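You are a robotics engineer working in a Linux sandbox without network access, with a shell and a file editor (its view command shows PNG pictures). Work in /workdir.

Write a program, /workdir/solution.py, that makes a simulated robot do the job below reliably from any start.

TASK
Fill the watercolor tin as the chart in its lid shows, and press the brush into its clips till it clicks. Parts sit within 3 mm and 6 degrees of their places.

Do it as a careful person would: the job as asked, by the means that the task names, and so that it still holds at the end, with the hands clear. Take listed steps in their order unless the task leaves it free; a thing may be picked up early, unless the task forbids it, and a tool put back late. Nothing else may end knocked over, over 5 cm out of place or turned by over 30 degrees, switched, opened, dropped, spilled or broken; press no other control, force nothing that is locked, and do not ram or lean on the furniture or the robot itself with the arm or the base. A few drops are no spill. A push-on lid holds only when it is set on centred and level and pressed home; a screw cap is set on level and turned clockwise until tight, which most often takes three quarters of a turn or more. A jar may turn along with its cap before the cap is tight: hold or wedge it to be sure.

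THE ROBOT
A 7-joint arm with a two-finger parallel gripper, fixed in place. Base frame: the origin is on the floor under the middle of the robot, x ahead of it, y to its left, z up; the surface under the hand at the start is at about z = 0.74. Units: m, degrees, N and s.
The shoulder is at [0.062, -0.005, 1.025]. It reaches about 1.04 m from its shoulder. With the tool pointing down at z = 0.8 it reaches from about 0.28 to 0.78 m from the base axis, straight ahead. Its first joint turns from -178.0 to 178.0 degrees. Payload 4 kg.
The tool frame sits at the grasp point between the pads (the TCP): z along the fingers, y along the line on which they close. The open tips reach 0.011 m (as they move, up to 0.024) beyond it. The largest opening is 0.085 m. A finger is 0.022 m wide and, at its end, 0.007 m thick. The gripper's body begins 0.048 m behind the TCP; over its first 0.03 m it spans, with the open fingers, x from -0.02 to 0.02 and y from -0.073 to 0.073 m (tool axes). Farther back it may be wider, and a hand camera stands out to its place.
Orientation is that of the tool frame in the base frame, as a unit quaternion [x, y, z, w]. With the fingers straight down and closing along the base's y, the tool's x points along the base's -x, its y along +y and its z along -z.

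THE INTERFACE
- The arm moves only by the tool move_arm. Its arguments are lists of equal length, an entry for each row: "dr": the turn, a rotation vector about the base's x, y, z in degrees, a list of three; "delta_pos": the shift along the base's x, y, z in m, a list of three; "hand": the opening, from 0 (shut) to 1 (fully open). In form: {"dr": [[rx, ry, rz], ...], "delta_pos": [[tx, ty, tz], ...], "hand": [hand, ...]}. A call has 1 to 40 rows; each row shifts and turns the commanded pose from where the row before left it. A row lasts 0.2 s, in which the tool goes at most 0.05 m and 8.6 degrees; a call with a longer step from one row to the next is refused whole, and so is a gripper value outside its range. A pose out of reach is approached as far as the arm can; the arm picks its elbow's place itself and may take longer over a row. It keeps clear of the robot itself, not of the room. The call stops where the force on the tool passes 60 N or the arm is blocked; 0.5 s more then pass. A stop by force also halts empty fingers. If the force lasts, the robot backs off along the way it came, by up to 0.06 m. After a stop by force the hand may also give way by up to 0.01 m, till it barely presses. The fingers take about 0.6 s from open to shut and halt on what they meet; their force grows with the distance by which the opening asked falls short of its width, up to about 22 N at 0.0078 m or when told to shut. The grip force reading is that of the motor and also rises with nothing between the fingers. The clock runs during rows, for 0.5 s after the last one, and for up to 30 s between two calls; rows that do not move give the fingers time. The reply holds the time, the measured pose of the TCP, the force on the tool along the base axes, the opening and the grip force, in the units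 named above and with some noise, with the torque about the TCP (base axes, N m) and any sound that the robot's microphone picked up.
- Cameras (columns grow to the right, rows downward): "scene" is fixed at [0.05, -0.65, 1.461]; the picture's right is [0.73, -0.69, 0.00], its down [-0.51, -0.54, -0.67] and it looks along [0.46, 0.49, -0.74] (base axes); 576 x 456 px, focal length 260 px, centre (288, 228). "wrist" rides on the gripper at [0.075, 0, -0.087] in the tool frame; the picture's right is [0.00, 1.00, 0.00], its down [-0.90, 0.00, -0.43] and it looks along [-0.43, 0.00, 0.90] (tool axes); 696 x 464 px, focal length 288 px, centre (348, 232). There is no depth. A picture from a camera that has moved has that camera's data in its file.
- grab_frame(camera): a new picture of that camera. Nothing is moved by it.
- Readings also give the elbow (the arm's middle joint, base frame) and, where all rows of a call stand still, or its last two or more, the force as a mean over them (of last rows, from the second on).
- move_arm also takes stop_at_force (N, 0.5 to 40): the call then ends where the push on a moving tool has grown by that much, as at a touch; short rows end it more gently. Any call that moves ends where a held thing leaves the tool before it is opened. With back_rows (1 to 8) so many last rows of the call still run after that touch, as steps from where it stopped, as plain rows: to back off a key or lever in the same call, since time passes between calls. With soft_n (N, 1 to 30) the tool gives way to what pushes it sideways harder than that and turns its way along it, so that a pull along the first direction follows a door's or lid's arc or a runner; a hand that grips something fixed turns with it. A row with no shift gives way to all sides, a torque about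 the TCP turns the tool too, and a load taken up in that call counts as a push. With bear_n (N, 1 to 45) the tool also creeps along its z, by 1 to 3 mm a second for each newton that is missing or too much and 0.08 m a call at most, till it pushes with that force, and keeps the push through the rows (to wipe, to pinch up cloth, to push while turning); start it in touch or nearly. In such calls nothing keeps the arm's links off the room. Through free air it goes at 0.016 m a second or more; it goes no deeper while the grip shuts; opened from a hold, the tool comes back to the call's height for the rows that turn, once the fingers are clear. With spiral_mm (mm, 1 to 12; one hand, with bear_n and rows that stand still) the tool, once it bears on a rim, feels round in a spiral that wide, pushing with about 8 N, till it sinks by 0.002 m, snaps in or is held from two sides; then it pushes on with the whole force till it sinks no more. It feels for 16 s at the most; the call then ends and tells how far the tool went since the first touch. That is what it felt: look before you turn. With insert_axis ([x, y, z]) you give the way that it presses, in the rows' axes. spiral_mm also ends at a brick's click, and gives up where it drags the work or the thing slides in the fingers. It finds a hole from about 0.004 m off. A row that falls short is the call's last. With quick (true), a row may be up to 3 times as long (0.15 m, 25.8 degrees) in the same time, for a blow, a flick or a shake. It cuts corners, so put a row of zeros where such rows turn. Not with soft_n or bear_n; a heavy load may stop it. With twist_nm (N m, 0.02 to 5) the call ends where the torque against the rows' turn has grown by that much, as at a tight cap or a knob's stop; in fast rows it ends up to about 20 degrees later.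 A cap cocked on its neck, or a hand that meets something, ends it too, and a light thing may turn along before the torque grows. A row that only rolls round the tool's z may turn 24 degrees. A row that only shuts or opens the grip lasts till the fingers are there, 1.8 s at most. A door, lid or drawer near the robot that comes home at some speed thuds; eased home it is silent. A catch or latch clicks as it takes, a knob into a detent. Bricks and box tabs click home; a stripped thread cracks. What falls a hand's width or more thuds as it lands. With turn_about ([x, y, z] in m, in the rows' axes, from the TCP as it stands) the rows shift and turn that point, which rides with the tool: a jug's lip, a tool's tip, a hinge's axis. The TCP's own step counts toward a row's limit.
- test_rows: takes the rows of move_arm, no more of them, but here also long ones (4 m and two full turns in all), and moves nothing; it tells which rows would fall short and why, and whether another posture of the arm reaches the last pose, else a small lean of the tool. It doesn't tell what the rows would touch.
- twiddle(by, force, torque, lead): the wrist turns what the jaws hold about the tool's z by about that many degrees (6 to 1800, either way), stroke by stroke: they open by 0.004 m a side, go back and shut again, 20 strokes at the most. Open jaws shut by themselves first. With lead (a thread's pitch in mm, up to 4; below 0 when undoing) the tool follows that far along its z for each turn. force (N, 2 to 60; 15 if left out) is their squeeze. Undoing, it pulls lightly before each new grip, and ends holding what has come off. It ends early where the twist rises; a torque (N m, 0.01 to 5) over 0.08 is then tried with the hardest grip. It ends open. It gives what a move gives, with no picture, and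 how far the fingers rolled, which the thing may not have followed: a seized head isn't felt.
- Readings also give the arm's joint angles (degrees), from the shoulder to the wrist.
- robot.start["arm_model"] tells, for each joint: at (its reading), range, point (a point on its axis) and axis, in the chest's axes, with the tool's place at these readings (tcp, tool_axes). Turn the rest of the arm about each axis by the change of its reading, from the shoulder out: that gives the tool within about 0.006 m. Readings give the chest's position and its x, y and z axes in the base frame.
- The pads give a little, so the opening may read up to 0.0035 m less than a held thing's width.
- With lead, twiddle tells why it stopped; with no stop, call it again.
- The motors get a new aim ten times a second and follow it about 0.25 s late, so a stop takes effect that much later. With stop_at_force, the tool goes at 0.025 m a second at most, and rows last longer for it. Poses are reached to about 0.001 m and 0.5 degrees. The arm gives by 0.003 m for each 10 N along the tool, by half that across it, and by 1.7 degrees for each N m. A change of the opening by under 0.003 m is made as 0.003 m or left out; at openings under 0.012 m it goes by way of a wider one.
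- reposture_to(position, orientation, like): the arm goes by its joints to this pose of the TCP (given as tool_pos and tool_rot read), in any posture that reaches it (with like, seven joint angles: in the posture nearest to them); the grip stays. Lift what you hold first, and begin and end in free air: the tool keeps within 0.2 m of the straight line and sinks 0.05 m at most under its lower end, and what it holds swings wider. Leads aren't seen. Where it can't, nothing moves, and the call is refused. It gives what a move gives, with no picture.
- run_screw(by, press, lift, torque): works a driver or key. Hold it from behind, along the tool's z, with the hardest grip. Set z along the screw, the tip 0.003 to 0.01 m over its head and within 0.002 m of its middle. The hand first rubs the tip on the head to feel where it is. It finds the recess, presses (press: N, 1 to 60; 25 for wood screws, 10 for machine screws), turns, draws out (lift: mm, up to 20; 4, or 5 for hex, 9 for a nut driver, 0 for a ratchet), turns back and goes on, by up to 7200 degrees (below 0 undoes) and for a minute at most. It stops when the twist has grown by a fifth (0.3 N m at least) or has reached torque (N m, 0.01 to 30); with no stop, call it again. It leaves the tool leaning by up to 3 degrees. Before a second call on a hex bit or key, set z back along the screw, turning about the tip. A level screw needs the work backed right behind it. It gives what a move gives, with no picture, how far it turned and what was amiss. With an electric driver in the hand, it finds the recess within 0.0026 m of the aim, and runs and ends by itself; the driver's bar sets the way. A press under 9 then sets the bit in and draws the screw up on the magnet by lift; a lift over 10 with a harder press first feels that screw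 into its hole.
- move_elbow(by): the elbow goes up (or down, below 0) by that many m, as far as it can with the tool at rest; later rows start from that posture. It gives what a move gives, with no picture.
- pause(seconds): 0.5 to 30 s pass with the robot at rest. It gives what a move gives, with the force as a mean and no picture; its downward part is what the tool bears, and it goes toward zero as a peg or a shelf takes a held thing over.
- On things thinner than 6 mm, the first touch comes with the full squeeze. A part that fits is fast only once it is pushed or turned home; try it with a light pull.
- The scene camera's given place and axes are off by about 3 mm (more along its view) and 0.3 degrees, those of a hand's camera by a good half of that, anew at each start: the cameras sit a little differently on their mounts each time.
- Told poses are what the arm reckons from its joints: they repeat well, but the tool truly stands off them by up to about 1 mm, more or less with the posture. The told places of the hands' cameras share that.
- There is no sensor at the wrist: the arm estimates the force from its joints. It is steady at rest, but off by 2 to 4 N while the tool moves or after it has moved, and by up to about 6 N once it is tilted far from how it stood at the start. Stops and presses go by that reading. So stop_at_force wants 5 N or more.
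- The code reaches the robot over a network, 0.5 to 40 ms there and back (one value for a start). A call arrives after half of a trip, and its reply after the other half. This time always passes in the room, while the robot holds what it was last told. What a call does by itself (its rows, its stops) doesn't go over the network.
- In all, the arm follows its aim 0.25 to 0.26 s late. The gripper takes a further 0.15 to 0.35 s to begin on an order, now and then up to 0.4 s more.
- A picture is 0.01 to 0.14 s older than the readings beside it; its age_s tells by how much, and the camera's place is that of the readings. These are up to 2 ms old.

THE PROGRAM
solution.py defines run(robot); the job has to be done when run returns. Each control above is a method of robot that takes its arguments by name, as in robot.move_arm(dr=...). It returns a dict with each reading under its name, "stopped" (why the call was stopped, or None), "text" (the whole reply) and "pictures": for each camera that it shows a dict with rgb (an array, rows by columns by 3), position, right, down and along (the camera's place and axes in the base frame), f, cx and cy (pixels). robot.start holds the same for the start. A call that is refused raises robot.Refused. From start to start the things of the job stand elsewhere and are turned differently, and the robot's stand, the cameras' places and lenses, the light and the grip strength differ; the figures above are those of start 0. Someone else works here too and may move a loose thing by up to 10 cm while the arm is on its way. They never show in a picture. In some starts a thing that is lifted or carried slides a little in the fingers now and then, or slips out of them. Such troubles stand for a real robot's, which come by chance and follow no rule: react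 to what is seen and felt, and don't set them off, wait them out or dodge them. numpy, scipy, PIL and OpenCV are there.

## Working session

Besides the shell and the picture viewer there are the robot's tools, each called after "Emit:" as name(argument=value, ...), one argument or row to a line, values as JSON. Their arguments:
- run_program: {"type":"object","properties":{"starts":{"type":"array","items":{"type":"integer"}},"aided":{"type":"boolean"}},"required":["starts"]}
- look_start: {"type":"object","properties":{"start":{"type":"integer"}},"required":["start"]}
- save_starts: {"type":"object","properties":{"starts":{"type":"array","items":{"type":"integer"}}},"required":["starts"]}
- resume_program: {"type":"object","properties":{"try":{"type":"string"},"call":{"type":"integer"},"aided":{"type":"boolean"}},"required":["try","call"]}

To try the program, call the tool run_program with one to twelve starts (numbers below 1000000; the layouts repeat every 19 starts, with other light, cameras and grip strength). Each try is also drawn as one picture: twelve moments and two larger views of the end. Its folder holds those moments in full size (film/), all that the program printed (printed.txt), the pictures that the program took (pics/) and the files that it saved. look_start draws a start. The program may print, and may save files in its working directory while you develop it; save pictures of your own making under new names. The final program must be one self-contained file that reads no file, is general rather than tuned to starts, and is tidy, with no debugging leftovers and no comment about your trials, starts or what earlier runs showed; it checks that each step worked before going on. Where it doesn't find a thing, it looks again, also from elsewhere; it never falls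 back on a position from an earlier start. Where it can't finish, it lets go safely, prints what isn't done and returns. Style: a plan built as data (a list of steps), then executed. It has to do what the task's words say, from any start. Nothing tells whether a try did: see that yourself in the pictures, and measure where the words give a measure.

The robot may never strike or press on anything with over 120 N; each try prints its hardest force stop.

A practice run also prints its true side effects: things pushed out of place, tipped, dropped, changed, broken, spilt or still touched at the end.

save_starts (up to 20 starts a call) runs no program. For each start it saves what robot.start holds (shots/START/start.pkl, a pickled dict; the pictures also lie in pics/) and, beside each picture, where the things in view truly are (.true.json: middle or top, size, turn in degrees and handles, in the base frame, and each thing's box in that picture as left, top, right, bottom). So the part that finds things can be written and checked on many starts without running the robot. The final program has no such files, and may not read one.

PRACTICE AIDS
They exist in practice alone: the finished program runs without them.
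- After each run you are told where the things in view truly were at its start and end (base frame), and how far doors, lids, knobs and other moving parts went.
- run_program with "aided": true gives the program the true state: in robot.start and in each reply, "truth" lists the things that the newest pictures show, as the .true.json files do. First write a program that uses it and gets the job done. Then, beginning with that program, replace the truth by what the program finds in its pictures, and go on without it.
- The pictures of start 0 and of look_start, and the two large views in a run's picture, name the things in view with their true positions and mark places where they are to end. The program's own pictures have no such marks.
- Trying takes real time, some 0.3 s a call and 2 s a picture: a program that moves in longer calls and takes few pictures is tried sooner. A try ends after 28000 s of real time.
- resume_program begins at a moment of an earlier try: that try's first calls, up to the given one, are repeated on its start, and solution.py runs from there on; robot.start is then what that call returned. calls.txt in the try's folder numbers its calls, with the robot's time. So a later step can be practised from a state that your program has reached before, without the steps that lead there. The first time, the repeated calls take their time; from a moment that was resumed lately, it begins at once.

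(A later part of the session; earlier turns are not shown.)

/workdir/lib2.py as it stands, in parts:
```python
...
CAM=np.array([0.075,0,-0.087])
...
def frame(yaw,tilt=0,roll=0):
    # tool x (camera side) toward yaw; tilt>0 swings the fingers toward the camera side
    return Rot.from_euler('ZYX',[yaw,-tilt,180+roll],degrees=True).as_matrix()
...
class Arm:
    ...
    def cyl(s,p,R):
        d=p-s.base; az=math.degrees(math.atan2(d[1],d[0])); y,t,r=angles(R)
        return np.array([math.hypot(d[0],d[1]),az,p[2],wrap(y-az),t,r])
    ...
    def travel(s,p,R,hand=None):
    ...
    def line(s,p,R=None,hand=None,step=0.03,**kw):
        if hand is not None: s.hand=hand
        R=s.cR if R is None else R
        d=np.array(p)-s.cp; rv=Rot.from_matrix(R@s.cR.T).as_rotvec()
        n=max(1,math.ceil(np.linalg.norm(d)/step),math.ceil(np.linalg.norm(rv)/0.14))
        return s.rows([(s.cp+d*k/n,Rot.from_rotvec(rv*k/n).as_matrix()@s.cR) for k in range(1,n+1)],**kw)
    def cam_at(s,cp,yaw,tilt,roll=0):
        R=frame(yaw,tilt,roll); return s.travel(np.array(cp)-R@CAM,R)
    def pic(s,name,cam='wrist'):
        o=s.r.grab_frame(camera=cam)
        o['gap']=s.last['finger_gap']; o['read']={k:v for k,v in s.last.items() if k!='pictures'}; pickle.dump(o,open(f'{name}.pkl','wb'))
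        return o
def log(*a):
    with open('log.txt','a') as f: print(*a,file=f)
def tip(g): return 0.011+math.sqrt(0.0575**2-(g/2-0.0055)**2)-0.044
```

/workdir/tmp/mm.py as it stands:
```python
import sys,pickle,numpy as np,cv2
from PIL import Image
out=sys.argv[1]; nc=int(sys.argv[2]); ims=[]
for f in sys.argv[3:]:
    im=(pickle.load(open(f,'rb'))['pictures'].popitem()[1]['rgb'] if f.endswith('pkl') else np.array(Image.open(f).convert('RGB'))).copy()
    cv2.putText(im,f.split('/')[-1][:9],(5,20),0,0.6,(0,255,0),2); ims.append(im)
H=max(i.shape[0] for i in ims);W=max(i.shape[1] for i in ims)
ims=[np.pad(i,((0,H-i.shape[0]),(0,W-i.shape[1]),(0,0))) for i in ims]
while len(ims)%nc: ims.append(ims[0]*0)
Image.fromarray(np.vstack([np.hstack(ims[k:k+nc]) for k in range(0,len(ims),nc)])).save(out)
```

```bash
cd /workdir; d=$(ls -d runs/*|tail -1); grep -v -E '^(chest|elbow|joint|tool_rot|torque|t:|finger_gap|grasp_force|tool_pos|force)' $d/log.txt | sed -E 's/\[[-0-9., ]{35,}\]//; s/.size.: \[[^]]*\], //; s/, .box.*//' | cut -c1-170
```

```text
go [0.451 0.11  0.83 ] [-32.  -0.   0.] err [-0.2 -0.7 -1.1] rot [ 0.03  0.23 -0.33] None  [-0.8, -0.4, 0.9] 0.0545 5.3
go [0.451  0.11   0.7709] [-32.  -0.   0.] err [-0.2 -0.6 -1.1] rot [ 0.03  0.23 -0.1 ] None  [0.4, -0.8, 1.2] 0.0545 8.2
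go [0.451  0.11   0.7709] [-32.  -0.   0.] err [-0.3 -0.8 -1.5] rot [ 0.03  0.23 -0.1 ] None  [0.4, -0.7, 0.9] 0.038 9.9
grip 0 0.038 21.6
go [0.451  0.11   0.7709] [-32.  -0.   0.] err [-0.3 -0.8 -1.5] rot [ 0.03  0.23 -0.1 ] None  [0.4, -0.7, 0.8] 0.038 10.8
grip 0 0.038 21.6
go [0.451 0.11  0.8  ] [-32.  -0.   0.] err [ 0.2 -0.5 -0.9] rot [ 0.03  0.23 -0.1 ] None  [-0.7, -0.4, -0.7] 0.038 11.7
go [0.6227 0.0505 0.8   ] [-93.  -0.   0.] err [-0.7 -1.1 -1.6] rot [ 0.17 -0.32  0.12] None  [-1.0, 0.9, 0.0] 0.038 14.3
go [0.6227 0.0505 0.7969] [-93.  -0.   0.] err [-0.5 -0.6 -1.1] rot [ 0.01 -0.32  0.28] None  [-0.2, -0.6, -0.2] 0.038 15.0
go [0.6227 0.0505 0.7969] [-93.  -0.   0.] err [-0.6 -0.6 -1.2] rot [ 0.   -0.16  0.28] None  [-0.2, -0.6, -0.1] 0.038 15.9
{'name': 'yellow watercolor pan', 'centre': [0.622, 0.049, 0.774], 'yaw': -88.0, 'tilt': 0, 'foot_top_z': [0.766, 0.782]}
go [0.6227 0.0505 0.7699] [-93.  -0.   0.] err [-0.5 -0.4  4.9] rot [ 0.   -0.16  0.28] stopped in row 7: the force on the tool changed by as much as was asked; the comma
stopped in row 7: the force on the tool changed by as much as was asked; the commanded pose now lies on the row's line, as far along as the tool got
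stopped in row 7: the force on the tool changed by as much as was asked; the commanded pose now lies on the row's line, as far along as the tool got
bottom z 0.7439072455500716
{'name': 'yellow watercolor pan', 'centre': [0.623, 0.05, 0.753], 'yaw': -88.0, 'tilt': 0, 'foot_top_z': [0.745, 0.761]}
go [0.6222 0.0501 0.7748] [-93.   0.   0.] err [1.  0.4 0.7] rot [ 0.   -0.16 -0.  ] None  [2.0, -0.1, 1.0] 0.0455 19.0
grip 0.046 0.0455 0.0
go [0.6227 0.0505 0.8   ] [-93.   0.   0.] err [-0.5 -0.5 -0.1] rot [ 0.16  0.17 -0.16] None  [-1.0, 0.0, -1.1] 0.0459 19.7
{'name': 'yellow watercolor pan', 'centre': [0.622, 0.05, 0.753], 'yaw': -88.0, 'tilt': 0, 'foot_top_z': [0.745, 0.76]}
go [0.579 0.171 0.83 ] [-47.  -0.   0.] err [0.4 0.7 0.6] rot [-0.17 -0.19 -0.07] None  [0.3, -1.3, 0.0] 0.0541 21.9
go [0.579  0.171  0.7689] [-47.  -0.   0.] err [ 0.7 -0.3 -0.2] rot [-0.14 -0.08 -0.32] None  [-0.6, -0.3, 1.9] 0.0541 24.9
go [0.579  0.171  0.7689] [-47.  -0.   0.] err [ 0.4 -0.1 -0.4] rot [-0.14 -0.08 -0.32] None  [-0.7, -0.3, 1.8] 0.038 26.5
grip 0 0.038 22.2
go [0.579  0.171  0.7689] [-47.  -0.   0.] err [ 0.4 -0.1 -0.4] rot [-0.14 -0.08 -0.32] None  [-0.7, -0.3, 1.8] 0.038 27.4
grip 0 0.038 21.3
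go [0.579 0.171 0.8  ] [-47.  -0.   0.] err [-0.1  0.1  0. ] rot [-0.11  0.03 -0.32] None  [-0.6, 0.3, -1.1] 0.038 28.3
go [ 0.6251 -0.0195  0.8   ] [-86.  -0.   0.] err [ 0.9  0.4 -0.4] rot [ 0.16  0.33 -0.37] None  [-1.2, -0.1, -0.5] 0.038 30.5
go [ 0.6251 -0.0195  0.7949] [-86.  -0.   0.] err [ 0.4 -0.1  0.4] rot [ 0.16  0.33 -0.37] None  [-0.8, -0.6, 0.9] 0.038 31.2
go [ 0.6251 -0.0195  0.7949] [-86.  -0.   0.] err [ 0.4 -0.   0.2] rot [ 0.08  0.24 -0.37] None  [-0.7, -0.7, 0.9] 0.038 32.1
{'name': 'red watercolor pan', 'centre': [0.625, -0.018, 0.774], 'yaw': 92.0, 'tilt': 0, 'foot_top_z': [0.766, 0.782]}
go [ 0.6251 -0.0195  0.7679] [-86.  -0.   0.] err [ 0.1 -0.9  9.6] rot [ 0.08  0.24 -0.21] stopped in row 7: the force on the tool changed by as much as was asked; the co
stopped in row 7: the force on the tool changed by as much as was asked; the commanded pose now lies on the row's line, as far along as the tool got
stopped in row 7: the force on the tool changed by as much as was asked; the commanded pose now lies on the row's line, as far along as the tool got
bottom z 0.7486072455500715
{'name': 'red watercolor pan', 'centre': [0.625, -0.019, 0.757], 'yaw': 92.0, 'tilt': 0, 'foot_top_z': [0.749, 0.764]}
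go [ 0.6252 -0.0204  0.7775] [-86.  -0.  -0.] err [ 0.8  0.9 -0.1] rot [0. 0. 0.] None  [-0.6, -0.4, -0.4] 0.0459 35.1
grip 0.046 0.0459 0.0
go [ 0.6251 -0.0195  0.8   ] [-86.  -0.  -0.] err [1.1 0.9 0.6] rot [0. 0. 0.] None  [-0.1, 0.1, -1.5] 0.0459 35.8
{'name': 'red watercolor pan', 'centre': [0.624, -0.02, 0.753], 'yaw': 92.0, 'tilt': 0, 'foot_top_z': [0.745, 0.76]}
go [0.542 0.238 0.83 ] [71. -0.  0.] err [ 0.2  1.  -0.1] rot [-0.    0.   -0.35] None  [1.1, -0.8, -0.7] 0.0459 41.0
go [0.542  0.238  0.7717] [71. -0.  0.] err [-0.2  0.8 -0.5] rot [-0.    0.   -0.35] None  [-0.4, -0.1, 1.4] 0.0459 43.8
go [0.542  0.238  0.7717] [71. -0.  0.] err [0.4 1.4 0.3] rot [-0.    0.   -0.35] None  [-0.3, -0.3, 1.0] 0.0267 44.8
grip 0.026 0.0267 1.6
go [0.542  0.238  0.7717] [71. -0.  0.] err [0.4 1.4 0.3] rot [-0.    0.   -0.35] None  [-0.2, -0.3, 0.7] 0.0267 45.7
grip 0.026 0.0267 1.8
go [0.542 0.238 0.8  ] [71. -0.  0.] err [0.3 1.5 0.5] rot [ 0.01 -0.16 -0.35] None  [-0.7, 0.2, -1.0] 0.0267 46.4
go [ 0.5475 -0.1463  0.8   ] [-71.  -0.   0.] err [ 0.1  0.6 -0.2] rot [ 0.   -0.16 -0.05] None  [0.0, 0.8, -0.3] 0.0267 51.5
go [ 0.5475 -0.1463  0.7977] [-71.  -0.   0.] err [-0.1  1.1 -0. ] rot [-0.08 -0.08  0.12] None  [0.0, 0.0, 0.2] 0.0267 52.2
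go [ 0.5475 -0.1463  0.7977] [-71.  -0.   0.] err [0.1 1.1 0.4] rot [-0.08 -0.08  0.12] None  [0.0, 0.0, 0.2] 0.0267 53.2
{'name': 'yellow lifting sponge', 'centre': [0.548, -0.145, 0.775], 'yaw': -88.0, 'tilt': 0, 'foot_top_z': [0.766, 0.784]}
go [ 0.5475 -0.1463  0.7707] [-71.  -0.   0.] err [0.5 0.2 7.3] rot [-0.08 -0.08 -0.21] stopped in row 7: the force on the tool changed by as much as was asked; the comma
stopped in row 7: the force on the tool changed by as much as was asked; the commanded pose now lies on the row's line, as far along as the tool got
stopped in row 7: the force on the tool changed by as much as was asked; the commanded pose now lies on the row's line, as far along as the tool got
bottom z 0.7462902124849687
{'name': 'yellow lifting sponge', 'centre': [0.548, -0.146, 0.76], 'yaw': -88.0, 'tilt': 10, 'foot_top_z': [0.748, 0.772]}
go [ 0.548  -0.1461  0.778 ] [-72.   0.   0.] err [-0.5  0.7  0. ] rot [0. 0. 0.] None  [-0.6, 0.1, 0.0] 0.0376 56.1
grip 0.038 0.0376 0.0
go [ 0.5475 -0.1463  0.8   ] [-72.   0.   0.] err [-0.2  0.8  0.2] rot [ 0.   -0.16  0.  ] None  [-0.1, -0.1, -1.0] 0.0376 56.8
{'name': 'yellow lifting sponge', 'centre': [0.548, -0.146, 0.757], 'yaw': -88.0, 'tilt': 10, 'foot_top_z': [0.745, 0.769]}
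go [ 0.388 -0.366  0.83 ] [-48.  -0.  -0.] err [0.3 1.6 0. ] rot [-0.01 -0.16  0.16] None  [-0.8, -0.5, -0.4] 0.0528 59.5
go [ 0.388  -0.366   0.7711] [-48.  -0.  -0.] err [-0.3  0.8  0.6] rot [-0.01 -0.16  0.16] None  [-0.7, 0.2, 0.3] 0.0528 63.1
go [ 0.388  -0.366   0.7711] [-48.  -0.  -0.] err [-0.3  0.8  0.6] rot [-0.01 -0.16  0.16] None  [-0.8, 0.3, 0.3] 0.034 64.3
grip 0.033 0.034 2.9
go [ 0.388  -0.366   0.7711] [-48.  -0.  -0.] err [-0.3  0.9  0.6] rot [-0.01 -0.16  0.16] None  [-0.7, 0.2, 0.3] 0.034 65.2
grip 0.033 0.034 2.7
go [ 0.388 -0.366  0.8  ] [-48.  -0.  -0.] err [0.3 0.8 0.7] rot [-0.09 -0.24  0.16] None  [0.7, -0.4, -1.2] 0.034 66.1
go [ 0.6294 -0.1434  0.8   ] [-74.  -0.   0.] err [0.1 1.2 0.4] rot [-0.    0.16 -0.05] None  [-1.0, -0.7, -0.2] 0.034 68.2
go [ 0.6294 -0.1434  0.7971] [-74.  -0.   0.] err [ 0.2  0.6 -0.1] rot [-0.    0.16  0.12] None  [0.9, -0.1, 1.1] 0.034 68.9
go [ 0.6294 -0.1434  0.7971] [-74.  -0.   0.] err [0.1 0.5 0.2] rot [-0.    0.16  0.12] None  [1.0, 0.0, 1.1] 0.034 69.8
{'name': 'small mixing cup', 'centre': [0.629, -0.144, 0.774], 'yaw': -88.0, 'tilt': 0, 'foot_top_z': [0.765, 0.784]}
go [ 0.6294 -0.1434  0.7701] [-74.  -0.   0.] err [0.4 0.6 4.2] rot [-0.    0.16  0.12] stopped in row 7: the force on the tool changed by as much as was asked; the comma
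stopped in row 7: the force on the tool changed by as much as was asked; the commanded pose now lies on the row's line, as far along as the tool got
stopped in row 7: the force on the tool changed by as much as was asked; the commanded pose now lies on the row's line, as far along as the tool got
bottom z 0.7431751391983908
{'name': 'small mixing cup', 'centre': [0.63, -0.144, 0.754], 'yaw': -88.0, 'tilt': 0, 'foot_top_z': [0.745, 0.763]}
go [ 0.6298 -0.1428  0.7743] [-74.  -0.  -0.] err [0.1 0.  0. ] rot [0. 0. 0.] None  [-0.4, -0.6, 0.3] 0.0439 73.2
grip 0.044 0.0439 0.0
go [ 0.6294 -0.1434  0.8   ] [-74.  -0.  -0.] err [-1.1  0.9 -1.1] rot [0. 0. 0.] None  [-0.3, -0.1, 0.0] 0.0439 74.7
{'name': 'small mixing cup', 'centre': [0.63, -0.144, 0.754], 'yaw': -88.0, 'tilt': 0, 'foot_top_z': [0.745, 0.763]}

go [ 0.6  -0.3   0.84] [-48.  -0.  18.] err [-0.3  1.5 -0.3] rot [-0.17  0.05 -0.04] None  [-0.6, -0.6, -0.4] 0.0261 76.8
go [ 0.6936 -0.3809  0.8215] [-46.  -0.  18.] err [-0.4 -0.1  0.6] rot [ 0.19 -0.23  0.01] None  [-1.6, 0.2, -2.0] 0.0261 79.0
go [ 0.7087 -0.3775  0.774 ] [-47.  -0.  18.] err [-0.2  0.4 -0.5] rot [ 0.19 -0.23  0.01] None  [-1.1, 0.5, 0.9] 0.0261 81.6
go [ 0.7087 -0.3775  0.774 ] [-47.  -0.  18.] err [-0.2  0.5 -0.5] rot [ 0.19 -0.23  0.01] None  [-1.0, 0.6, 1.1] 0.0099 82.9
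grip 0 0.0099 21.6
go [ 0.6987 -0.3775  0.814 ] [-46.  -0.  18.] err [-0.6  0.6  0.2] rot [ 0.1  -0.16 -0.  ] None  [-0.1, 1.4, -0.2] 0.0099 83.9
go [ 0.5835 -0.0034  0.82  ] [-88.  -0.   0.] err [-0.5 -0.3 -1. ] rot [-0.08  0.08  0.12] None  [0.1, 0.1, 0.8] 0.0099 87.2
go [ 0.5835 -0.0034  0.796 ] [-88.  -0.   0.] err [-0.8  0.7  0.5] rot [ 0.   -0.    0.12] None  [-0.5, -0.2, -0.9] 0.0099 88.6
{'name': 'watercolor brush', 'centre': [0.583, -0.003, 0.776], 'yaw': -88.0, 'tilt': 6, 'foot_top_z': [0.77, 0.782]}
go [ 0.5835 -0.0034  0.775 ] [-88.  -0.   0.] err [-0.4 -0.2  3. ] rot [ 0.   -0.    0.12] stopped in row 8: the force on the tool changed by as much as was asked; the co
stopped in row 8: the force on the tool changed by as much as was asked; the commanded pose now lies on the row's line, as far along as the tool got
stopped in row 8: the force on the tool changed by as much as was asked; the commanded pose now lies on the row's line, as far along as the tool got
{'name': 'watercolor brush', 'centre': [0.583, -0.004, 0.757], 'yaw': -88.0, 'tilt': 6, 'foot_top_z': [0.752, 0.763]}
go [ 0.5831 -0.0036  0.777 ] [-87.  -0.   0.] err [0.  0.  0.9] rot [0. 0. 0.] None  [0.2, 0.5, 3.2] 0.0099 91.7
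  z 0.7569021739541398
go [ 0.5831 -0.0036  0.776 ] [-87.  -0.   0.] err [0.1 0.1 1.8] rot [0. 0. 0.] None  [-0.3, 0.5, 5.4] 0.0099 92.4
  z 0.7568021739541398
go [ 0.5831 -0.0036  0.775 ] [-87.  -0.   0.] err [0.3 0.1 2.7] rot [0.16 0.   0.16] None  [-0.9, 0.5, 7.3] 0.0099 93.1
  z 0.7567021739541397
go [ 0.5831 -0.0036  0.774 ] [-87.  -0.   0.] err [0.3 0.1 3.7] rot [ 0.08 -0.08  0.16] None  [-0.5, -0.2, 8.8] 0.0099 93.8
  z 0.7567021739541397
go [ 0.5831 -0.0036  0.773 ] [-87.  -0.   0.] err [0.3 0.1 4.7] rot [0.16 0.   0.16] None  [-2.6, 0.5, 11.6] 0.0099 94.5
heard: snap
 
heard: snap z 0.7567021739541397
go [ 0.5834 -0.0035  0.7767] [-87.  -0.   0.] err [-0.1 -0.1  1. ] rot [-0.16 -0.17 -0.16] None  [-1.8, -0.1, 12.6] 0.0099 95.2
  z 0.7567021739541397
go [ 0.5834 -0.0035  0.7757] [-87.  -0.   0.] err [-0.1  0.1  1.6] rot [-0.16 -0.17 -0.16] None  [-2.3, 0.0, 13.9] 0.0099 95.9
  z 0.7563021739541398
go [ 0.5834 -0.0035  0.7747] [-87.  -0.   0.] err [-0.1  0.1  2.5] rot [-0.16 -0.17 -0.16] None  [-2.4, -0.1, 14.5] 0.0099 96.6
  z 0.7562021739541398
go [ 0.5834 -0.0035  0.7737] [-87.  -0.   0.] err [0.1 0.  3.1] rot [-0.16 -0.17 -0.16] None  [-2.7, 0.0, 15.5] 0.0099 97.3
  z 0.7558021739541398
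{'name': 'watercolor brush', 'centre': [0.583, -0.004, 0.757], 'yaw': -88.0, 'tilt': 6, 'foot_top_z': [0.752, 0.763]}
go [ 0.5834 -0.0035  0.7737] [-87.  -0.   0.] err [0.5 0.3 3.2] rot [-0.16 -0.17 -0.16] None  [-1.4, -0.6, 0.7] 0.0185 98.7
grip 0.018 0.0185 0.0
go [ 0.5835 -0.0034  0.83  ] [-87.  -0.   0.] err [-0.2  0.3 -4.8] rot [-0.16 -0.17 -0.  ] None  [-0.6, -0.4, -0.3] 0.0185 99.8
{'name': 'watercolor brush', 'centre': [0.583, -0.005, 0.757], 'yaw': -88.0, 'tilt': 6, 'foot_top_z': [0.752, 0.763]} {'name': 'watercolor tin', 'centre': [0.584, -0.035,
```

```bash
cd /workdir
d=runs/005_start0; python3 tmp/mm.py tmp/a.png 3 $d/yellowpan_a.pkl $d/redpan_d.pkl $d/redpan_f.pkl $d/yellowsponge_a.pkl $d/yellowsponge_d.pkl $d/yellowsponge_f.pkl $d/smallcup_d.pkl $d/br_a.pkl $d/br_d.pkl; python3 -c "
from PIL import Image
Image.open('$d/film.png').crop((0,600,1280,1000)).save('tmp/b.png')
import pickle
o=pickle.load(open('$d/br_e.pkl','rb'))['read']; print(list(o)); print(o['text'])"
```

```text
['stopped', 'text', 't', 'tool_pos', 'tool_rot', 'force', 'torque', 'finger_gap', 'grasp_force', 'joint angles', 'elbow', "joints allow a turn about the tool's z of", 'chest position', 'chest axes', 'stopped in row 8', 'truth']
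t: 90.9
tool_pos: [0.5831, -0.0036, 0.778]
tool_rot: [0.72, -0.694, 0.0, 0.0]
force: [0.4, 0.5, 2.0]
torque: [-0.06, 0.1, -0.01]
finger_gap: 0.0099
grasp_force: 21.9
joint angles: [22.1, 51.5, 39.2, 90.6, -38.8, 52.2, -56.8]
elbow: [0.3698, 0.1191, 1.2829]
joints allow a turn about the tool's z of: [140.0, -310.0]
chest position: [-0.0002, 0.0002, 1.0247]
chest axes: [[1.0, 0.0, 0.0], [0.0, 1.0, 0.0], [0.0, 0.0, 1.0]]
stopped in row 8: the force on the tool changed by as much as was asked; the commanded pose now lies on the row's line, as far along as the tool got
```

View /workdir/tmp/a.png

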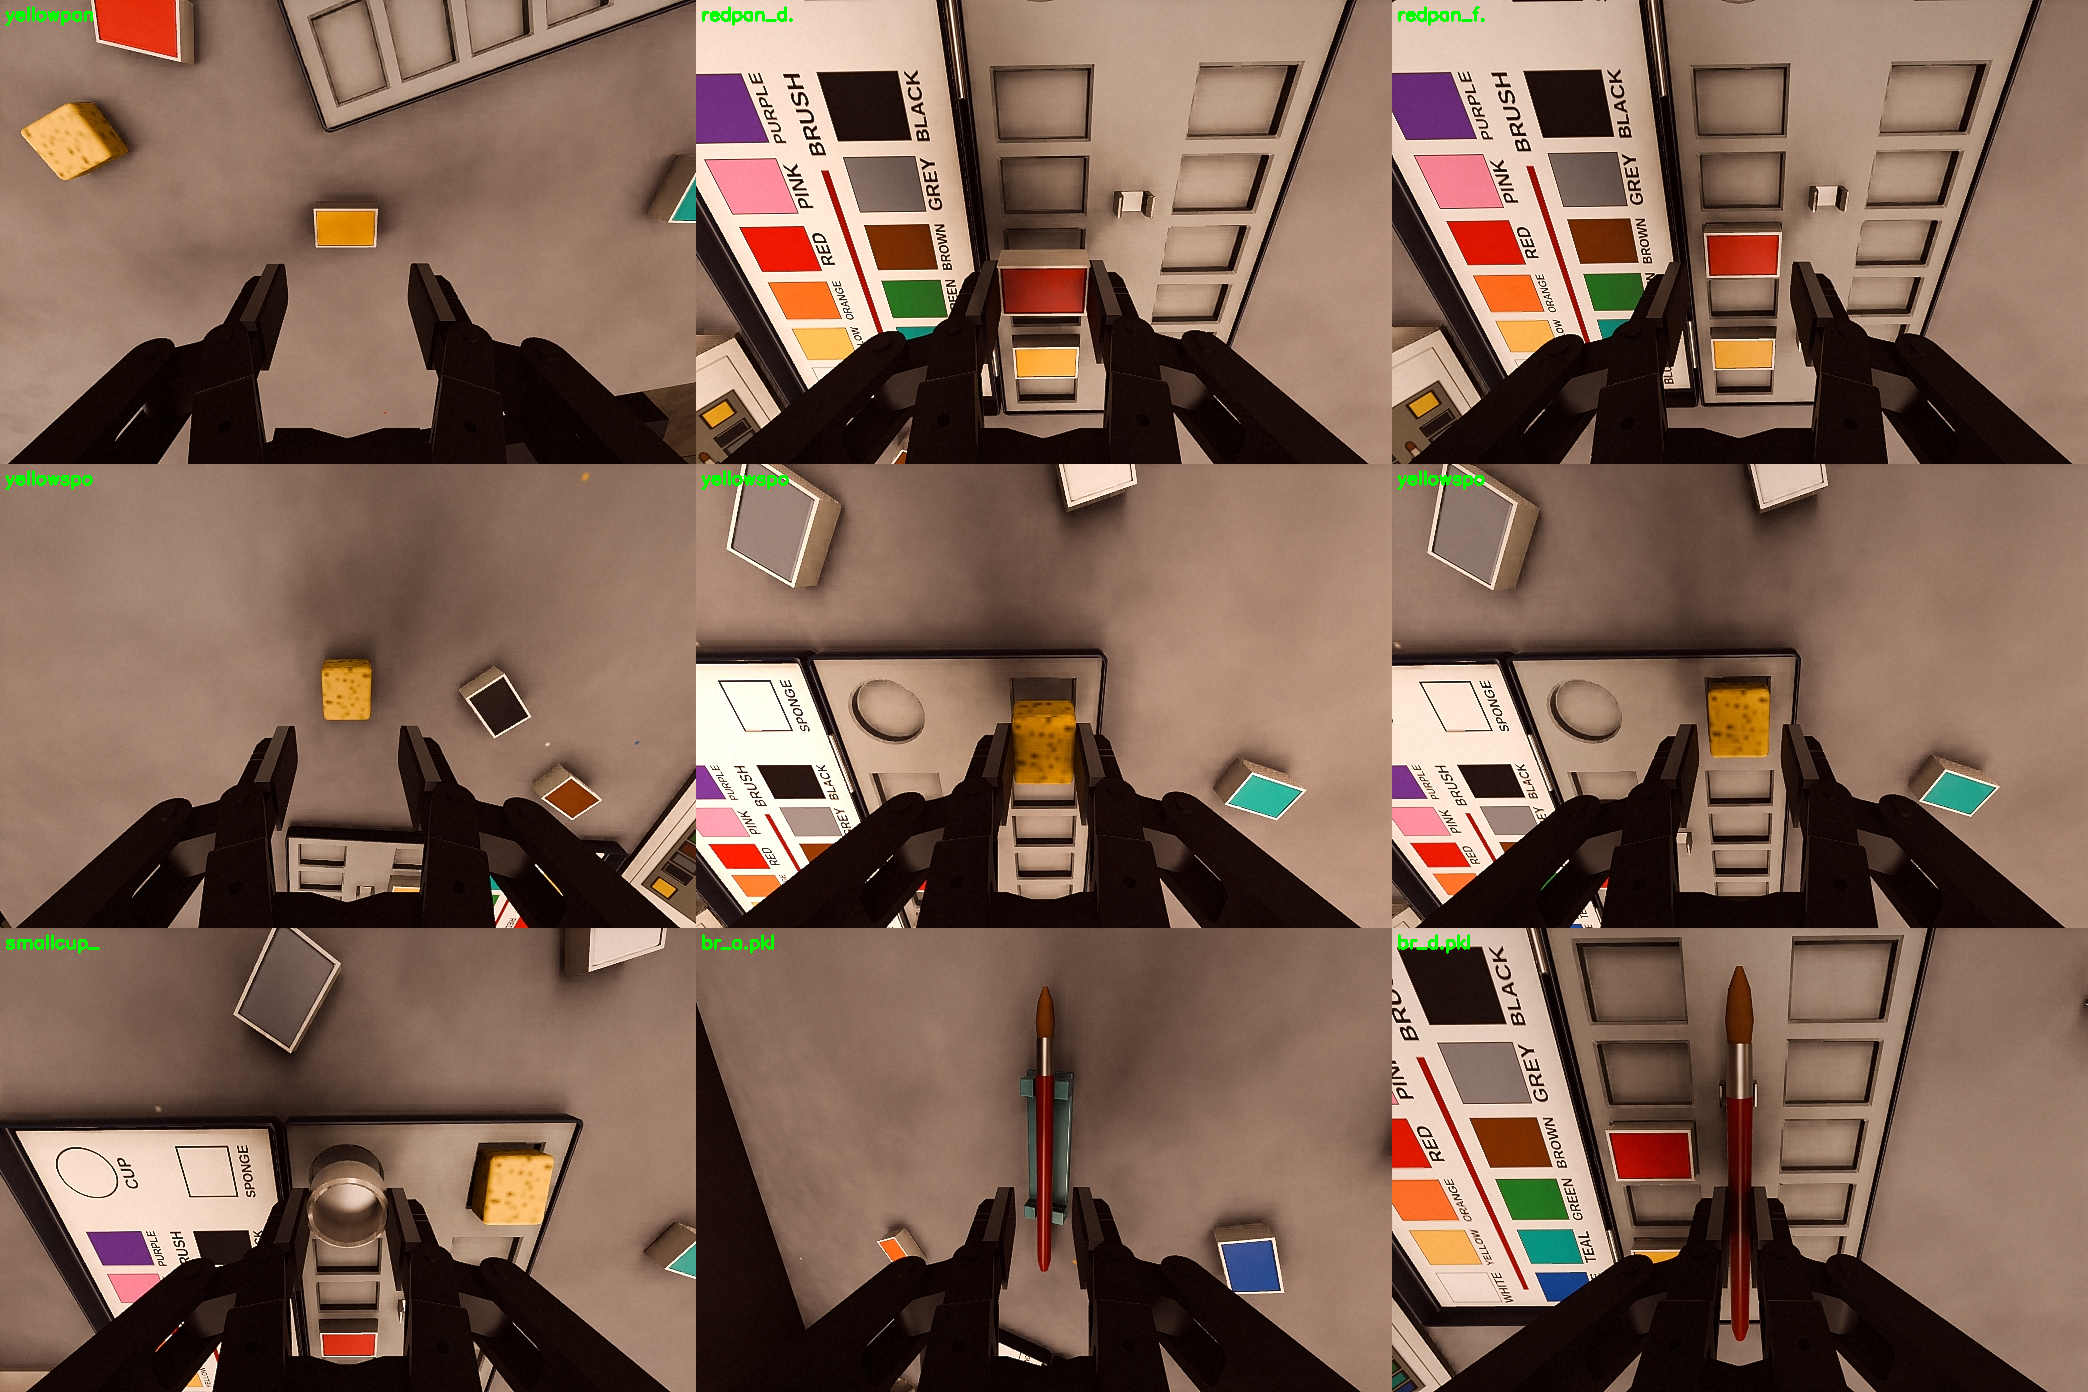

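View /workdir/tmp/b.png

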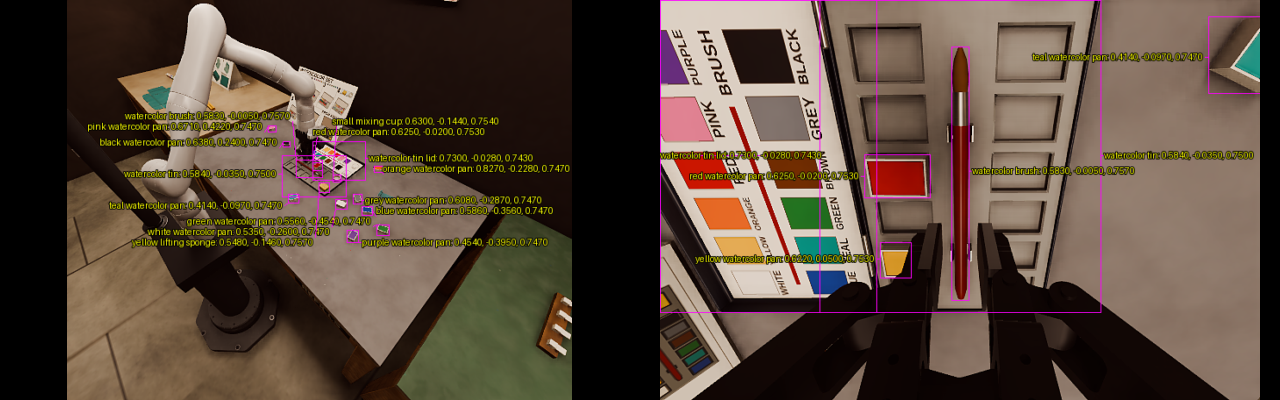

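```bash
cd /workdir; cat lib2.py > solution.py; cat >> solution.py <<'E'
def run(robot):
    a=Arm(robot)
    T={t['name']:t for t in robot.start['truth']}
    k=0
    for r,az,tilt in [(0.5,45,5),(0.5,15,5),(0.5,-15,5),(0.5,-45,5),(0.59,-42,35),(0.59,-14,35),(0.59,14,35),(0.59,42,35)]:
        a.cam_at([0.06+r*math.cos(math.radians(az)),r*math.sin(math.radians(az)),1.07],az,tilt); a.pic(f'sv{k}'); k+=1
    t=T['watercolor tin']; c=np.array(t['centre']); y=math.radians(t['yaw']); u=np.array([math.cos(y),math.sin(y),0]); v=np.array([-u[1],u[0],0])
    k=0
    for du,dv,z,yaw,tilt in [(0.06,0.05,0.96,0,10),(0.13,0.04,0.88,0,0),(0.0,-0.04,0.88,0,0),(-0.09,0.05,0.96,180,10),(-0.15,0.04,0.88,180,0),(0.0,-0.04,0.88,180,0)]:
        p=c+du*u+dv*v; p[2]=z
        R=frame(t['yaw']+yaw,tilt)
        if abs(a.cyl(p-R@CAM,R)[3])>160: R=frame(t['yaw']+yaw+(40 if a.cyl(p-R@CAM,R)[3]<0 else -40),tilt)
        a.travel(p-R@CAM,R); a.pic(f'tin{k}'); k+=1
    if robot.start['tool_pos'][1]>0.3:
      for rep in range(3):
        goal=a.cp+[0.0,0.01*(rep-1),0.01]
        a.line(goal+[0,0,0.03]); a.line(goal)
        for i in range(4):
            log('ERR',np.round((a.p-goal)*1000,1)); a.line(a.cp+goal-a.p)
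        log('ERR',np.round((a.p-goal)*1000,1)); a.line(a.cp-[0,0,0.008],stop_at_force=6,step=0.004); log('ERRdown',np.round((a.p-goal+[0,0,0.008])*1000,1))
E
```

```text
(no output)
```

Emit:
run_program(
  starts=[2,4,7,9,12,16],
  aided=true,
)

```text
start 2: the program ran to its end; ended at 48 s after 49 calls; force stops 0; side effects: none; picture: runs/006_start2/film.png
truly, at the start (base frame, m): watercolor tin middle [0.597, 0.182, 0.75], turned -87.0 degrees; red watercolor pan middle [0.707, 0.675, 0.747], turned 58.0 degrees; black watercolor pan middle [0.463, 0.571, 0.747], turned -133.0 degrees; yellow watercolor pan middle [0.49, 0.374, 0.747], turned 49.0 degrees; pink watercolor pan middle [0.52, 0.445, 0.747], turned -134.0 degrees; brown watercolor pan middle [0.652, 0.372, 0.747], turned 165.0 degrees; green watercolor pan middle [0.37, 0.083, 0.747], turned 59.0 degrees; white watercolor pan middle [0.792, -0.197, 0.747], turned 61.0 degrees; purple watercolor pan middle [0.571, -0.146, 0.747], turned -65.0 degrees; orange watercolor pan middle [0.468, 0.102, 0.747], turned 95.0 degrees; grey watercolor pan middle [0.381, -0.074, 0.747], turned -137.0 degrees; blue watercolor pan middle [0.556, -0.056, 0.747], turned -160.0 degrees; small mixing cup middle [0.774, -0.017, 0.749], turned -145.0 degrees; yellow lifting sponge middle [0.68, 0.499, 0.749], turned -105.0 degrees; watercolor brush middle [0.723, -0.125, 0.754], turned -89.0 degrees
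truly, at the end (base frame, m): watercolor tin middle [0.597, 0.182, 0.75], turned -87.0 degrees; yellow watercolor pan middle [0.49, 0.374, 0.747], turned 49.0 degrees; green watercolor pan middle [0.37, 0.083, 0.747], turned 59.0 degrees; white watercolor pan middle [0.792, -0.197, 0.747], turned 61.0 degrees; purple watercolor pan middle [0.571, -0.146, 0.747], turned -65.0 degrees; orange watercolor pan middle [0.468, 0.102, 0.747], turned 95.0 degrees; grey watercolor pan middle [0.381, -0.074, 0.747], turned -137.0 degrees; blue watercolor pan middle [0.556, -0.056, 0.747], turned -160.0 degrees; small mixing cup middle [0.774, -0.017, 0.749], turned -145.0 degrees; watercolor brush middle [0.723, -0.125, 0.754], turned -89.0 degrees; watercolor tin lid middle [0.743, 0.19, 0.743], turned to 180.0 degrees (shut 0.0, open 180.0); brush rest middle [0.724, -0.125, 0.747], turned -89.0 degrees
truly, parts that move: watercolor tin lid turns from 0 (shut) to 180 (open) degrees: 180 at the start, 180 to 180 on the way, 180 at the end

start 4: the program ran to its end; ended at 33 s after 28 calls; force stops 0; side effects: none; picture: runs/006_start4/film.png
truly, at the start (base frame, m): watercolor tin middle [0.61, 0.247, 0.75], turned -88.0 degrees; teal watercolor pan middle [0.698, 0.599, 0.747], turned 180.0 degrees; red watercolor pan middle [0.521, 0.508, 0.747], turned -33.0 degrees; black watercolor pan middle [0.402, 0.357, 0.747], turned -28.0 degrees; yellow watercolor pan middle [0.693, 0.47, 0.747], turned 167.0 degrees; pink watercolor pan middle [0.439, 0.253, 0.747], turned -90.0 degrees; brown watercolor pan middle [0.585, 0.468, 0.747], turned 115.0 degrees; green watercolor pan middle [0.414, 0.173, 0.747], turned -19.0 degrees;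 white watercolor pan middle [0.811, 0.093, 0.747], turned -81.0 degrees; purple watercolor pan middle [0.497, -0.153, 0.747], turned -120.0 degrees; orange watercolor pan middle [0.463, 0.093, 0.747], turned -65.0 degrees; grey watercolor pan middle [0.572, -0.042, 0.747], turned 78.0 degrees; blue watercolor pan middle [0.616, -0.259, 0.747], turned 126.0 degrees; small mixing cup middle [0.561, 0.022, 0.749], turned 24.0 degrees; yellow lifting sponge middle [0.628, 0.705, 0.749], turned -100.0 degrees; watercolor brush middle [0.763, -0.051, 0.754], turned -120.0 degrees
truly, at the end (base frame, m): watercolor tin middle [0.61, 0.247, 0.75], turned -88.0 degrees; teal watercolor pan middle [0.698, 0.599, 0.747], turned 180.0 degrees; red watercolor pan middle [0.521, 0.508, 0.747], turned -33.0 degrees; black watercolor pan middle [0.402, 0.357, 0.747], turned -28.0 degrees; yellow watercolor pan middle [0.693, 0.47, 0.747], turned 167.0 degrees; pink watercolor pan middle [0.439, 0.253, 0.747], turned -90.0 degrees; brown watercolor pan middle [0.585, 0.468, 0.747], turned 115.0 degrees; green watercolor pan middle [0.414, 0.173, 0.747], turned -19.0 degrees; white watercolor pan middle [0.811, 0.093, 0.747], turned -81.0 degrees; purple watercolor pan middle [0.497, -0.153, 0.747], turned -120.0 degrees; orange watercolor pan middle [0.463, 0.093, 0.747], turned -65.0 degrees; grey watercolor pan middle [0.572, -0.042, 0.747], turned 78.0 degrees; blue watercolor pan middle [0.616, -0.259, 0.747], turned 126.0 degrees; small mixing cup middle [0.561, 0.022, 0.749], turned 24.0 degrees; yellow lifting sponge middle [0.628, 0.705, 0.749], turned -100.0 degrees; watercolor tin lid middle [0.756, 0.252, 0.743], turned to 180.0 degrees (shut 0.0, open 180.0)
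truly, parts that move: watercolor tin lid turns from 0 (shut) to 180 (open) degrees: 180 at the start, 180 to 180 on the way, 180 at the end

start 7: the program ran to its end; ended at 57 s after 49 calls; force stops 0; side effects: none; picture: runs/006_start7/film.png
truly, at the start (base frame, m): watercolor tin middle [0.587, 0.114, 0.75], turned -172.0 degrees; teal watercolor pan middle [0.596, 0.255, 0.747], turned 106.0 degrees; red watercolor pan middle [0.428, 0.262, 0.747], turned -36.0 degrees; black watercolor pan middle [0.64, 0.411, 0.747], turned 148.0 degrees; yellow watercolor pan middle [0.817, 0.174, 0.747], turned 106.0 degrees; pink watercolor pan middle [0.689, 0.264, 0.747], turned -38.0 degrees; brown watercolor pan middle [0.558, 0.354, 0.747], turned -30.0 degrees; green watercolor pan middle [0.528, -0.243, 0.747], turned 13.0 degrees; white watercolor pan middle [0.91, -0.207, 0.747], turned 4.0 degrees; purple watercolor pan middle [0.61, -0.278, 0.747], turned 88.0 degrees; orange watercolor pan middle [0.625, -0.167, 0.747], turned 85.0 degrees; grey watercolor pan middle [0.78, -0.355, 0.747], turned -137.0 degrees; blue watercolor pan middle [0.612, -0.229, 0.747], turned -84.0 degrees; small mixing cup middle [0.818, -0.027, 0.749], turned -60.0 degrees; yellow lifting sponge middle [0.641, 0.329, 0.749], turned 130.0 degrees; watercolor brush middle [0.755, -0.2, 0.754], turned -76.0 degrees
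truly, at the end (base frame, m): watercolor tin middle [0.587, 0.114, 0.75], turned -172.0 degrees; teal watercolor pan middle [0.596, 0.255, 0.747], turned 106.0 degrees; red watercolor pan middle [0.428, 0.262, 0.747], turned -36.0 degrees; black watercolor pan middle [0.64, 0.411, 0.747], turned 148.0 degrees; yellow watercolor pan middle [0.817, 0.174, 0.747], turned 106.0 degrees; pink watercolor pan middle [0.689, 0.264, 0.747], turned -38.0 degrees; brown watercolor pan middle [0.558, 0.354, 0.747], turned -30.0 degrees; white watercolor pan middle [0.91, -0.207, 0.747], turned 4.0 degrees; grey watercolor pan middle [0.78, -0.355, 0.747], turned -137.0 degrees; small mixing cup middle [0.818, -0.027, 0.749], turned -60.0 degrees; yellow lifting sponge middle [0.641, 0.329, 0.749], turned 130.0 degrees; watercolor brush middle [0.755, -0.2, 0.754], turned -76.0 degrees; watercolor tin lid middle [0.608, -0.031, 0.743], turned to 180.0 degrees (shut 0.0, open 180.0); brush rest middle [0.755, -0.2, 0.747], turned -76.0 degrees
truly, parts that move: watercolor tin lid turns from 0 (shut) to 180 (open) degrees: 180 at the start, 180 to 180 on the way, 180 at the end

start 9: the program ran to its end; ended at 31 s after 28 calls; force stops 0; side effects: none; picture: runs/006_start9/film.png
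truly, at the start (base frame, m): watercolor tin middle [0.597, 0.169, 0.75], turned -90.0 degrees; teal watercolor pan middle [0.721, 0.336, 0.747], turned -164.0 degrees; red watercolor pan middle [0.471, 0.142, 0.747], turned 80.0 degrees; black watercolor pan middle [0.622, 0.382, 0.747], turned -113.0 degrees; yellow watercolor pan middle [0.389, 0.451, 0.747], turned 6.0 degrees; pink watercolor pan middle [0.413, 0.377, 0.747], turned 24.0 degrees; brown watercolor pan middle [0.478, 0.47, 0.747], turned 162.0 degrees; green watercolor pan middle [0.731, -0.298, 0.747], turned 63.0 degrees; white watercolor pan middle [0.554, -0.132, 0.747], turned 78.0 degrees; purple watercolor pan middle [0.936, 0.005, 0.747], turned -169.0 degrees; orange watercolor pan middle [0.379, 0.022, 0.747], turned 96.0 degrees; grey watercolor pan middle [0.62, -0.036, 0.747], turned -117.0 degrees; blue watercolor pan middle [0.61, -0.178, 0.747], turned -179.0 degrees; small mixing cup middle [0.459, -0.232, 0.749], turned 133.0 degrees; yellow lifting sponge middle [0.677, 0.654, 0.749], turned -59.0 degrees; watercolor brush middle [0.725, -0.124, 0.754], turned -87.0 degrees
truly, at the end (base frame, m): watercolor tin middle [0.597, 0.169, 0.75], turned -90.0 degrees; teal watercolor pan middle [0.721, 0.336, 0.747], turned -164.0 degrees; red watercolor pan middle [0.471, 0.142, 0.747], turned 80.0 degrees; yellow watercolor pan middle [0.389, 0.451, 0.747], turned 6.0 degrees; pink watercolor pan middle [0.413, 0.377, 0.747], turned 24.0 degrees; brown watercolor pan middle [0.478, 0.47, 0.747], turned 162.0 degrees; green watercolor pan middle [0.731, -0.298, 0.747], turned 63.0 degrees; white watercolor pan middle [0.554, -0.132, 0.747], turned 78.0 degrees; purple watercolor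 pan middle [0.936, 0.005, 0.747], turned -169.0 degrees; orange watercolor pan middle [0.379, 0.022, 0.747], turned 96.0 degrees; grey watercolor pan middle [0.62, -0.036, 0.747], turned -117.0 degrees; blue watercolor pan middle [0.61, -0.178, 0.747], turned -179.0 degrees; small mixing cup middle [0.459, -0.232, 0.749], turned 133.0 degrees; watercolor brush middle [0.725, -0.124, 0.754], turned -87.0 degrees; watercolor tin lid middle [0.743, 0.168, 0.743], turned to 180.0 degrees (shut 0.0, open 180.0); brush rest middle [0.726, -0.124, 0.747], turned -87.0 degrees
truly, parts that move: watercolor tin lid turns from 0 (shut) to 180 (open) degrees: 180 at the start, 180 to 180 on the way, 180 at the end

start 12: the program ran to its end; ended at 35 s after 28 calls; force stops 0; side effects: none; picture: runs/006_start12/film.png
truly, at the start (base frame, m): watercolor tin middle [0.454, -0.069, 0.75], turned 150.0 degrees; teal watercolor pan middle [0.71, 0.286, 0.747], turned -148.0 degrees; red watercolor pan middle [0.491, 0.268, 0.747], turned -112.0 degrees; black watercolor pan middle [0.763, 0.071, 0.747], turned 31.0 degrees; yellow watercolor pan middle [0.587, 0.172, 0.747], turned -86.0 degrees; pink watercolor pan middle [0.416, 0.234, 0.747], turned -111.0 degrees; brown watercolor pan middle [0.496, 0.34, 0.747], turned -70.0 degrees; green watercolor pan middle [0.622, -0.349, 0.747], turned -178.0 degrees; white watercolor pan middle [0.622, -0.482, 0.747], turned 5.0 degrees; purple watercolor pan middle [0.742, -0.099, 0.747], turned 130.0 degrees; orange watercolor pan middle [0.801, -0.239, 0.747], turned 77.0 degrees; grey watercolor pan middle [0.574, -0.24, 0.747], turned -7.0 degrees; blue watercolor pan middle [0.456, -0.489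, 0.747], turned -176.0 degrees; small mixing cup middle [0.732, -0.496, 0.749], turned 161.0 degrees; yellow lifting sponge middle [0.668, 0.228, 0.749], turned -174.0 degrees; watercolor brush middle [0.699, -0.294, 0.754], turned -79.0 degrees
truly, at the end (base frame, m): watercolor tin middle [0.454, -0.069, 0.75], turned 150.0 degrees; teal watercolor pan middle [0.71, 0.286, 0.747], turned -148.0 degrees; black watercolor pan middle [0.763, 0.071, 0.747], turned 31.0 degrees; yellow watercolor pan middle [0.587, 0.172, 0.747], turned -86.0 degrees; pink watercolor pan middle [0.416, 0.234, 0.747], turned -111.0 degrees; brown watercolor pan middle [0.496, 0.34, 0.747], turned -70.0 degrees; green watercolor pan middle [0.622, -0.349, 0.747], turned -178.0 degrees; white watercolor pan middle [0.622, -0.482, 0.747], turned 5.0 degrees; purple watercolor pan middle [0.742, -0.099, 0.747], turned 130.0 degrees; orange watercolor pan middle [0.801, -0.239, 0.747], turned 77.0 degrees; grey watercolor pan middle [0.574, -0.24, 0.747], turned -7.0 degrees; blue watercolor pan middle [0.456, -0.489, 0.747], turned -176.0 degrees; small mixing cup middle [0.732, -0.496, 0.749], turned 161.0 degrees; yellow lifting sponge middle [0.668, 0.228, 0.749], turned -174.0 degrees; watercolor brush middle [0.699, -0.294, 0.754], turned -79.0 degrees; watercolor tin lid middle [0.381, -0.196, 0.743], turned to 180.0 degrees (shut 0.0, open 180.0)
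truly, parts that move: watercolor tin lid turns from 0 (shut) to 180 (open) degrees: 180 at the start, 180 to 180 on the way, 180 at the end

start 16: the program ran to its end; ended at 31 s after 28 calls; force stops 0; side effects: none; picture: runs/006_start16/film.png
truly, at the start (base frame, m): watercolor tin middle [0.563, 0.079, 0.75], turned 111.0 degrees; teal watercolor pan middle [0.356, 0.268, 0.747], turned 174.0 degrees; red watercolor pan middle [0.463, 0.402, 0.747], turned -78.0 degrees; black watercolor pan middle [0.611, 0.358, 0.747], turned 110.0 degrees; yellow watercolor pan middle [0.638, 0.301, 0.747], turned -86.0 degrees; pink watercolor pan middle [0.659, 0.567, 0.747], turned -59.0 degrees; brown watercolor pan middle [0.529, 0.42, 0.747], turned 167.0 degrees; green watercolor pan middle [0.619, -0.237, 0.747], turned -76.0 degrees; white watercolor pan middle [0.722, -0.066, 0.747], turned 82.0 degrees; purple watercolor pan middle [0.501, -0.223, 0.747], turned 67.0 degrees; orange watercolor pan middle [0.636, -0.396, 0.747], turned 24.0 degrees; grey watercolor pan middle [0.537, -0.321, 0.747], turned 69.0 degrees; blue watercolor pan middle [0.627, -0.136, 0.747], turned 115.0 degrees; small mixing cup middle [0.838, -0.075, 0.749], turned -11.0 degrees; yellow lifting sponge middle [0.745, 0.092, 0.749], turned -14.0 degrees; watercolor brush middle [0.699, -0.224, 0.754], turned -88.0 degrees
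truly, at the end (base frame, m): watercolor tin middle [0.563, 0.079, 0.75], turned 111.0 degrees; teal watercolor pan middle [0.356, 0.268, 0.747], turned 174.0 degrees; red watercolor pan middle [0.463, 0.402, 0.747], turned -78.0 degrees; black watercolor pan middle [0.611, 0.358, 0.747], turned 110.0 degrees; yellow watercolor pan middle [0.638, 0.301, 0.747], turned -86.0 degrees; pink watercolor pan middle [0.659, 0.567, 0.747], turned -59.0 degrees; brown watercolor pan middle [0.529, 0.42, 0.747], turned 167.0 degrees; green watercolor pan middle [0.619, -0.237, 0.747], turned -76.0 degrees; white watercolor pan middle [0.722, -0.066, 0.747], turned 82.0 degrees; purple watercolor pan middle [0.501, -0.223, 0.747], turned 67.0 degrees; orange watercolor pan middle [0.636, -0.396, 0.747], turned 24.0 degrees; grey watercolor pan middle [0.537, -0.321, 0.747], turned 69.0 degrees; blue watercolor pan middle [0.627, -0.136, 0.747], turned 115.0 degrees; small mixing cup middle [0.838, -0.075, 0.749], turned -11.0 degrees; yellow lifting sponge middle [0.745, 0.092, 0.749], turned -14.0 degrees; watercolor brush middle [0.699, -0.224, 0.754], turned -88.0 degrees
```

Emit:
save_starts(
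  starts=[19,20,21,22,23,24,25,26,27,28,29,30,31,32,33,34,35,36,37,38],
)

```text
shots/19: start.pkl, pics/000_scene.true.json, pics/000_wrist.true.json
shots/20: start.pkl, pics/000_scene.true.json, pics/000_wrist.true.json
shots/21: start.pkl, pics/000_scene.true.json, pics/000_wrist.true.json
shots/22: start.pkl, pics/000_scene.true.json, pics/000_wrist.true.json
shots/23: start.pkl, pics/000_scene.true.json, pics/000_wrist.true.json
shots/24: start.pkl, pics/000_scene.true.json, pics/000_wrist.true.json
shots/25: start.pkl, pics/000_scene.true.json, pics/000_wrist.true.json
shots/26: start.pkl, pics/000_scene.true.json, pics/000_wrist.true.json
shots/27: start.pkl, pics/000_scene.true.json, pics/000_wrist.true.json
shots/28: start.pkl, pics/000_scene.true.json, pics/000_wrist.true.json
shots/29: start.pkl, pics/000_scene.true.json, pics/000_wrist.true.json
shots/30: start.pkl, pics/000_scene.true.json, pics/000_wrist.true.json
shots/31: start.pkl, pics/000_scene.true.json, pics/000_wrist.true.json
shots/32: start.pkl, pics/000_scene.true.json, pics/000_wrist.true.json
shots/33: start.pkl, pics/000_scene.true.json, pics/000_wrist.true.json
shots/34: start.pkl, pics/000_scene.true.json, pics/000_wrist.true.json
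shots/35: start.pkl, pics/000_scene.true.json, pics/000_wrist.true.json
shots/36: start.pkl, pics/000_scene.true.json, pics/000_wrist.true.json
shots/37: start.pkl, pics/000_scene.true.json, pics/000_wrist.true.json
shots/38: start.pkl, pics/000_scene.true.json, pics/000_wrist.true.json
```

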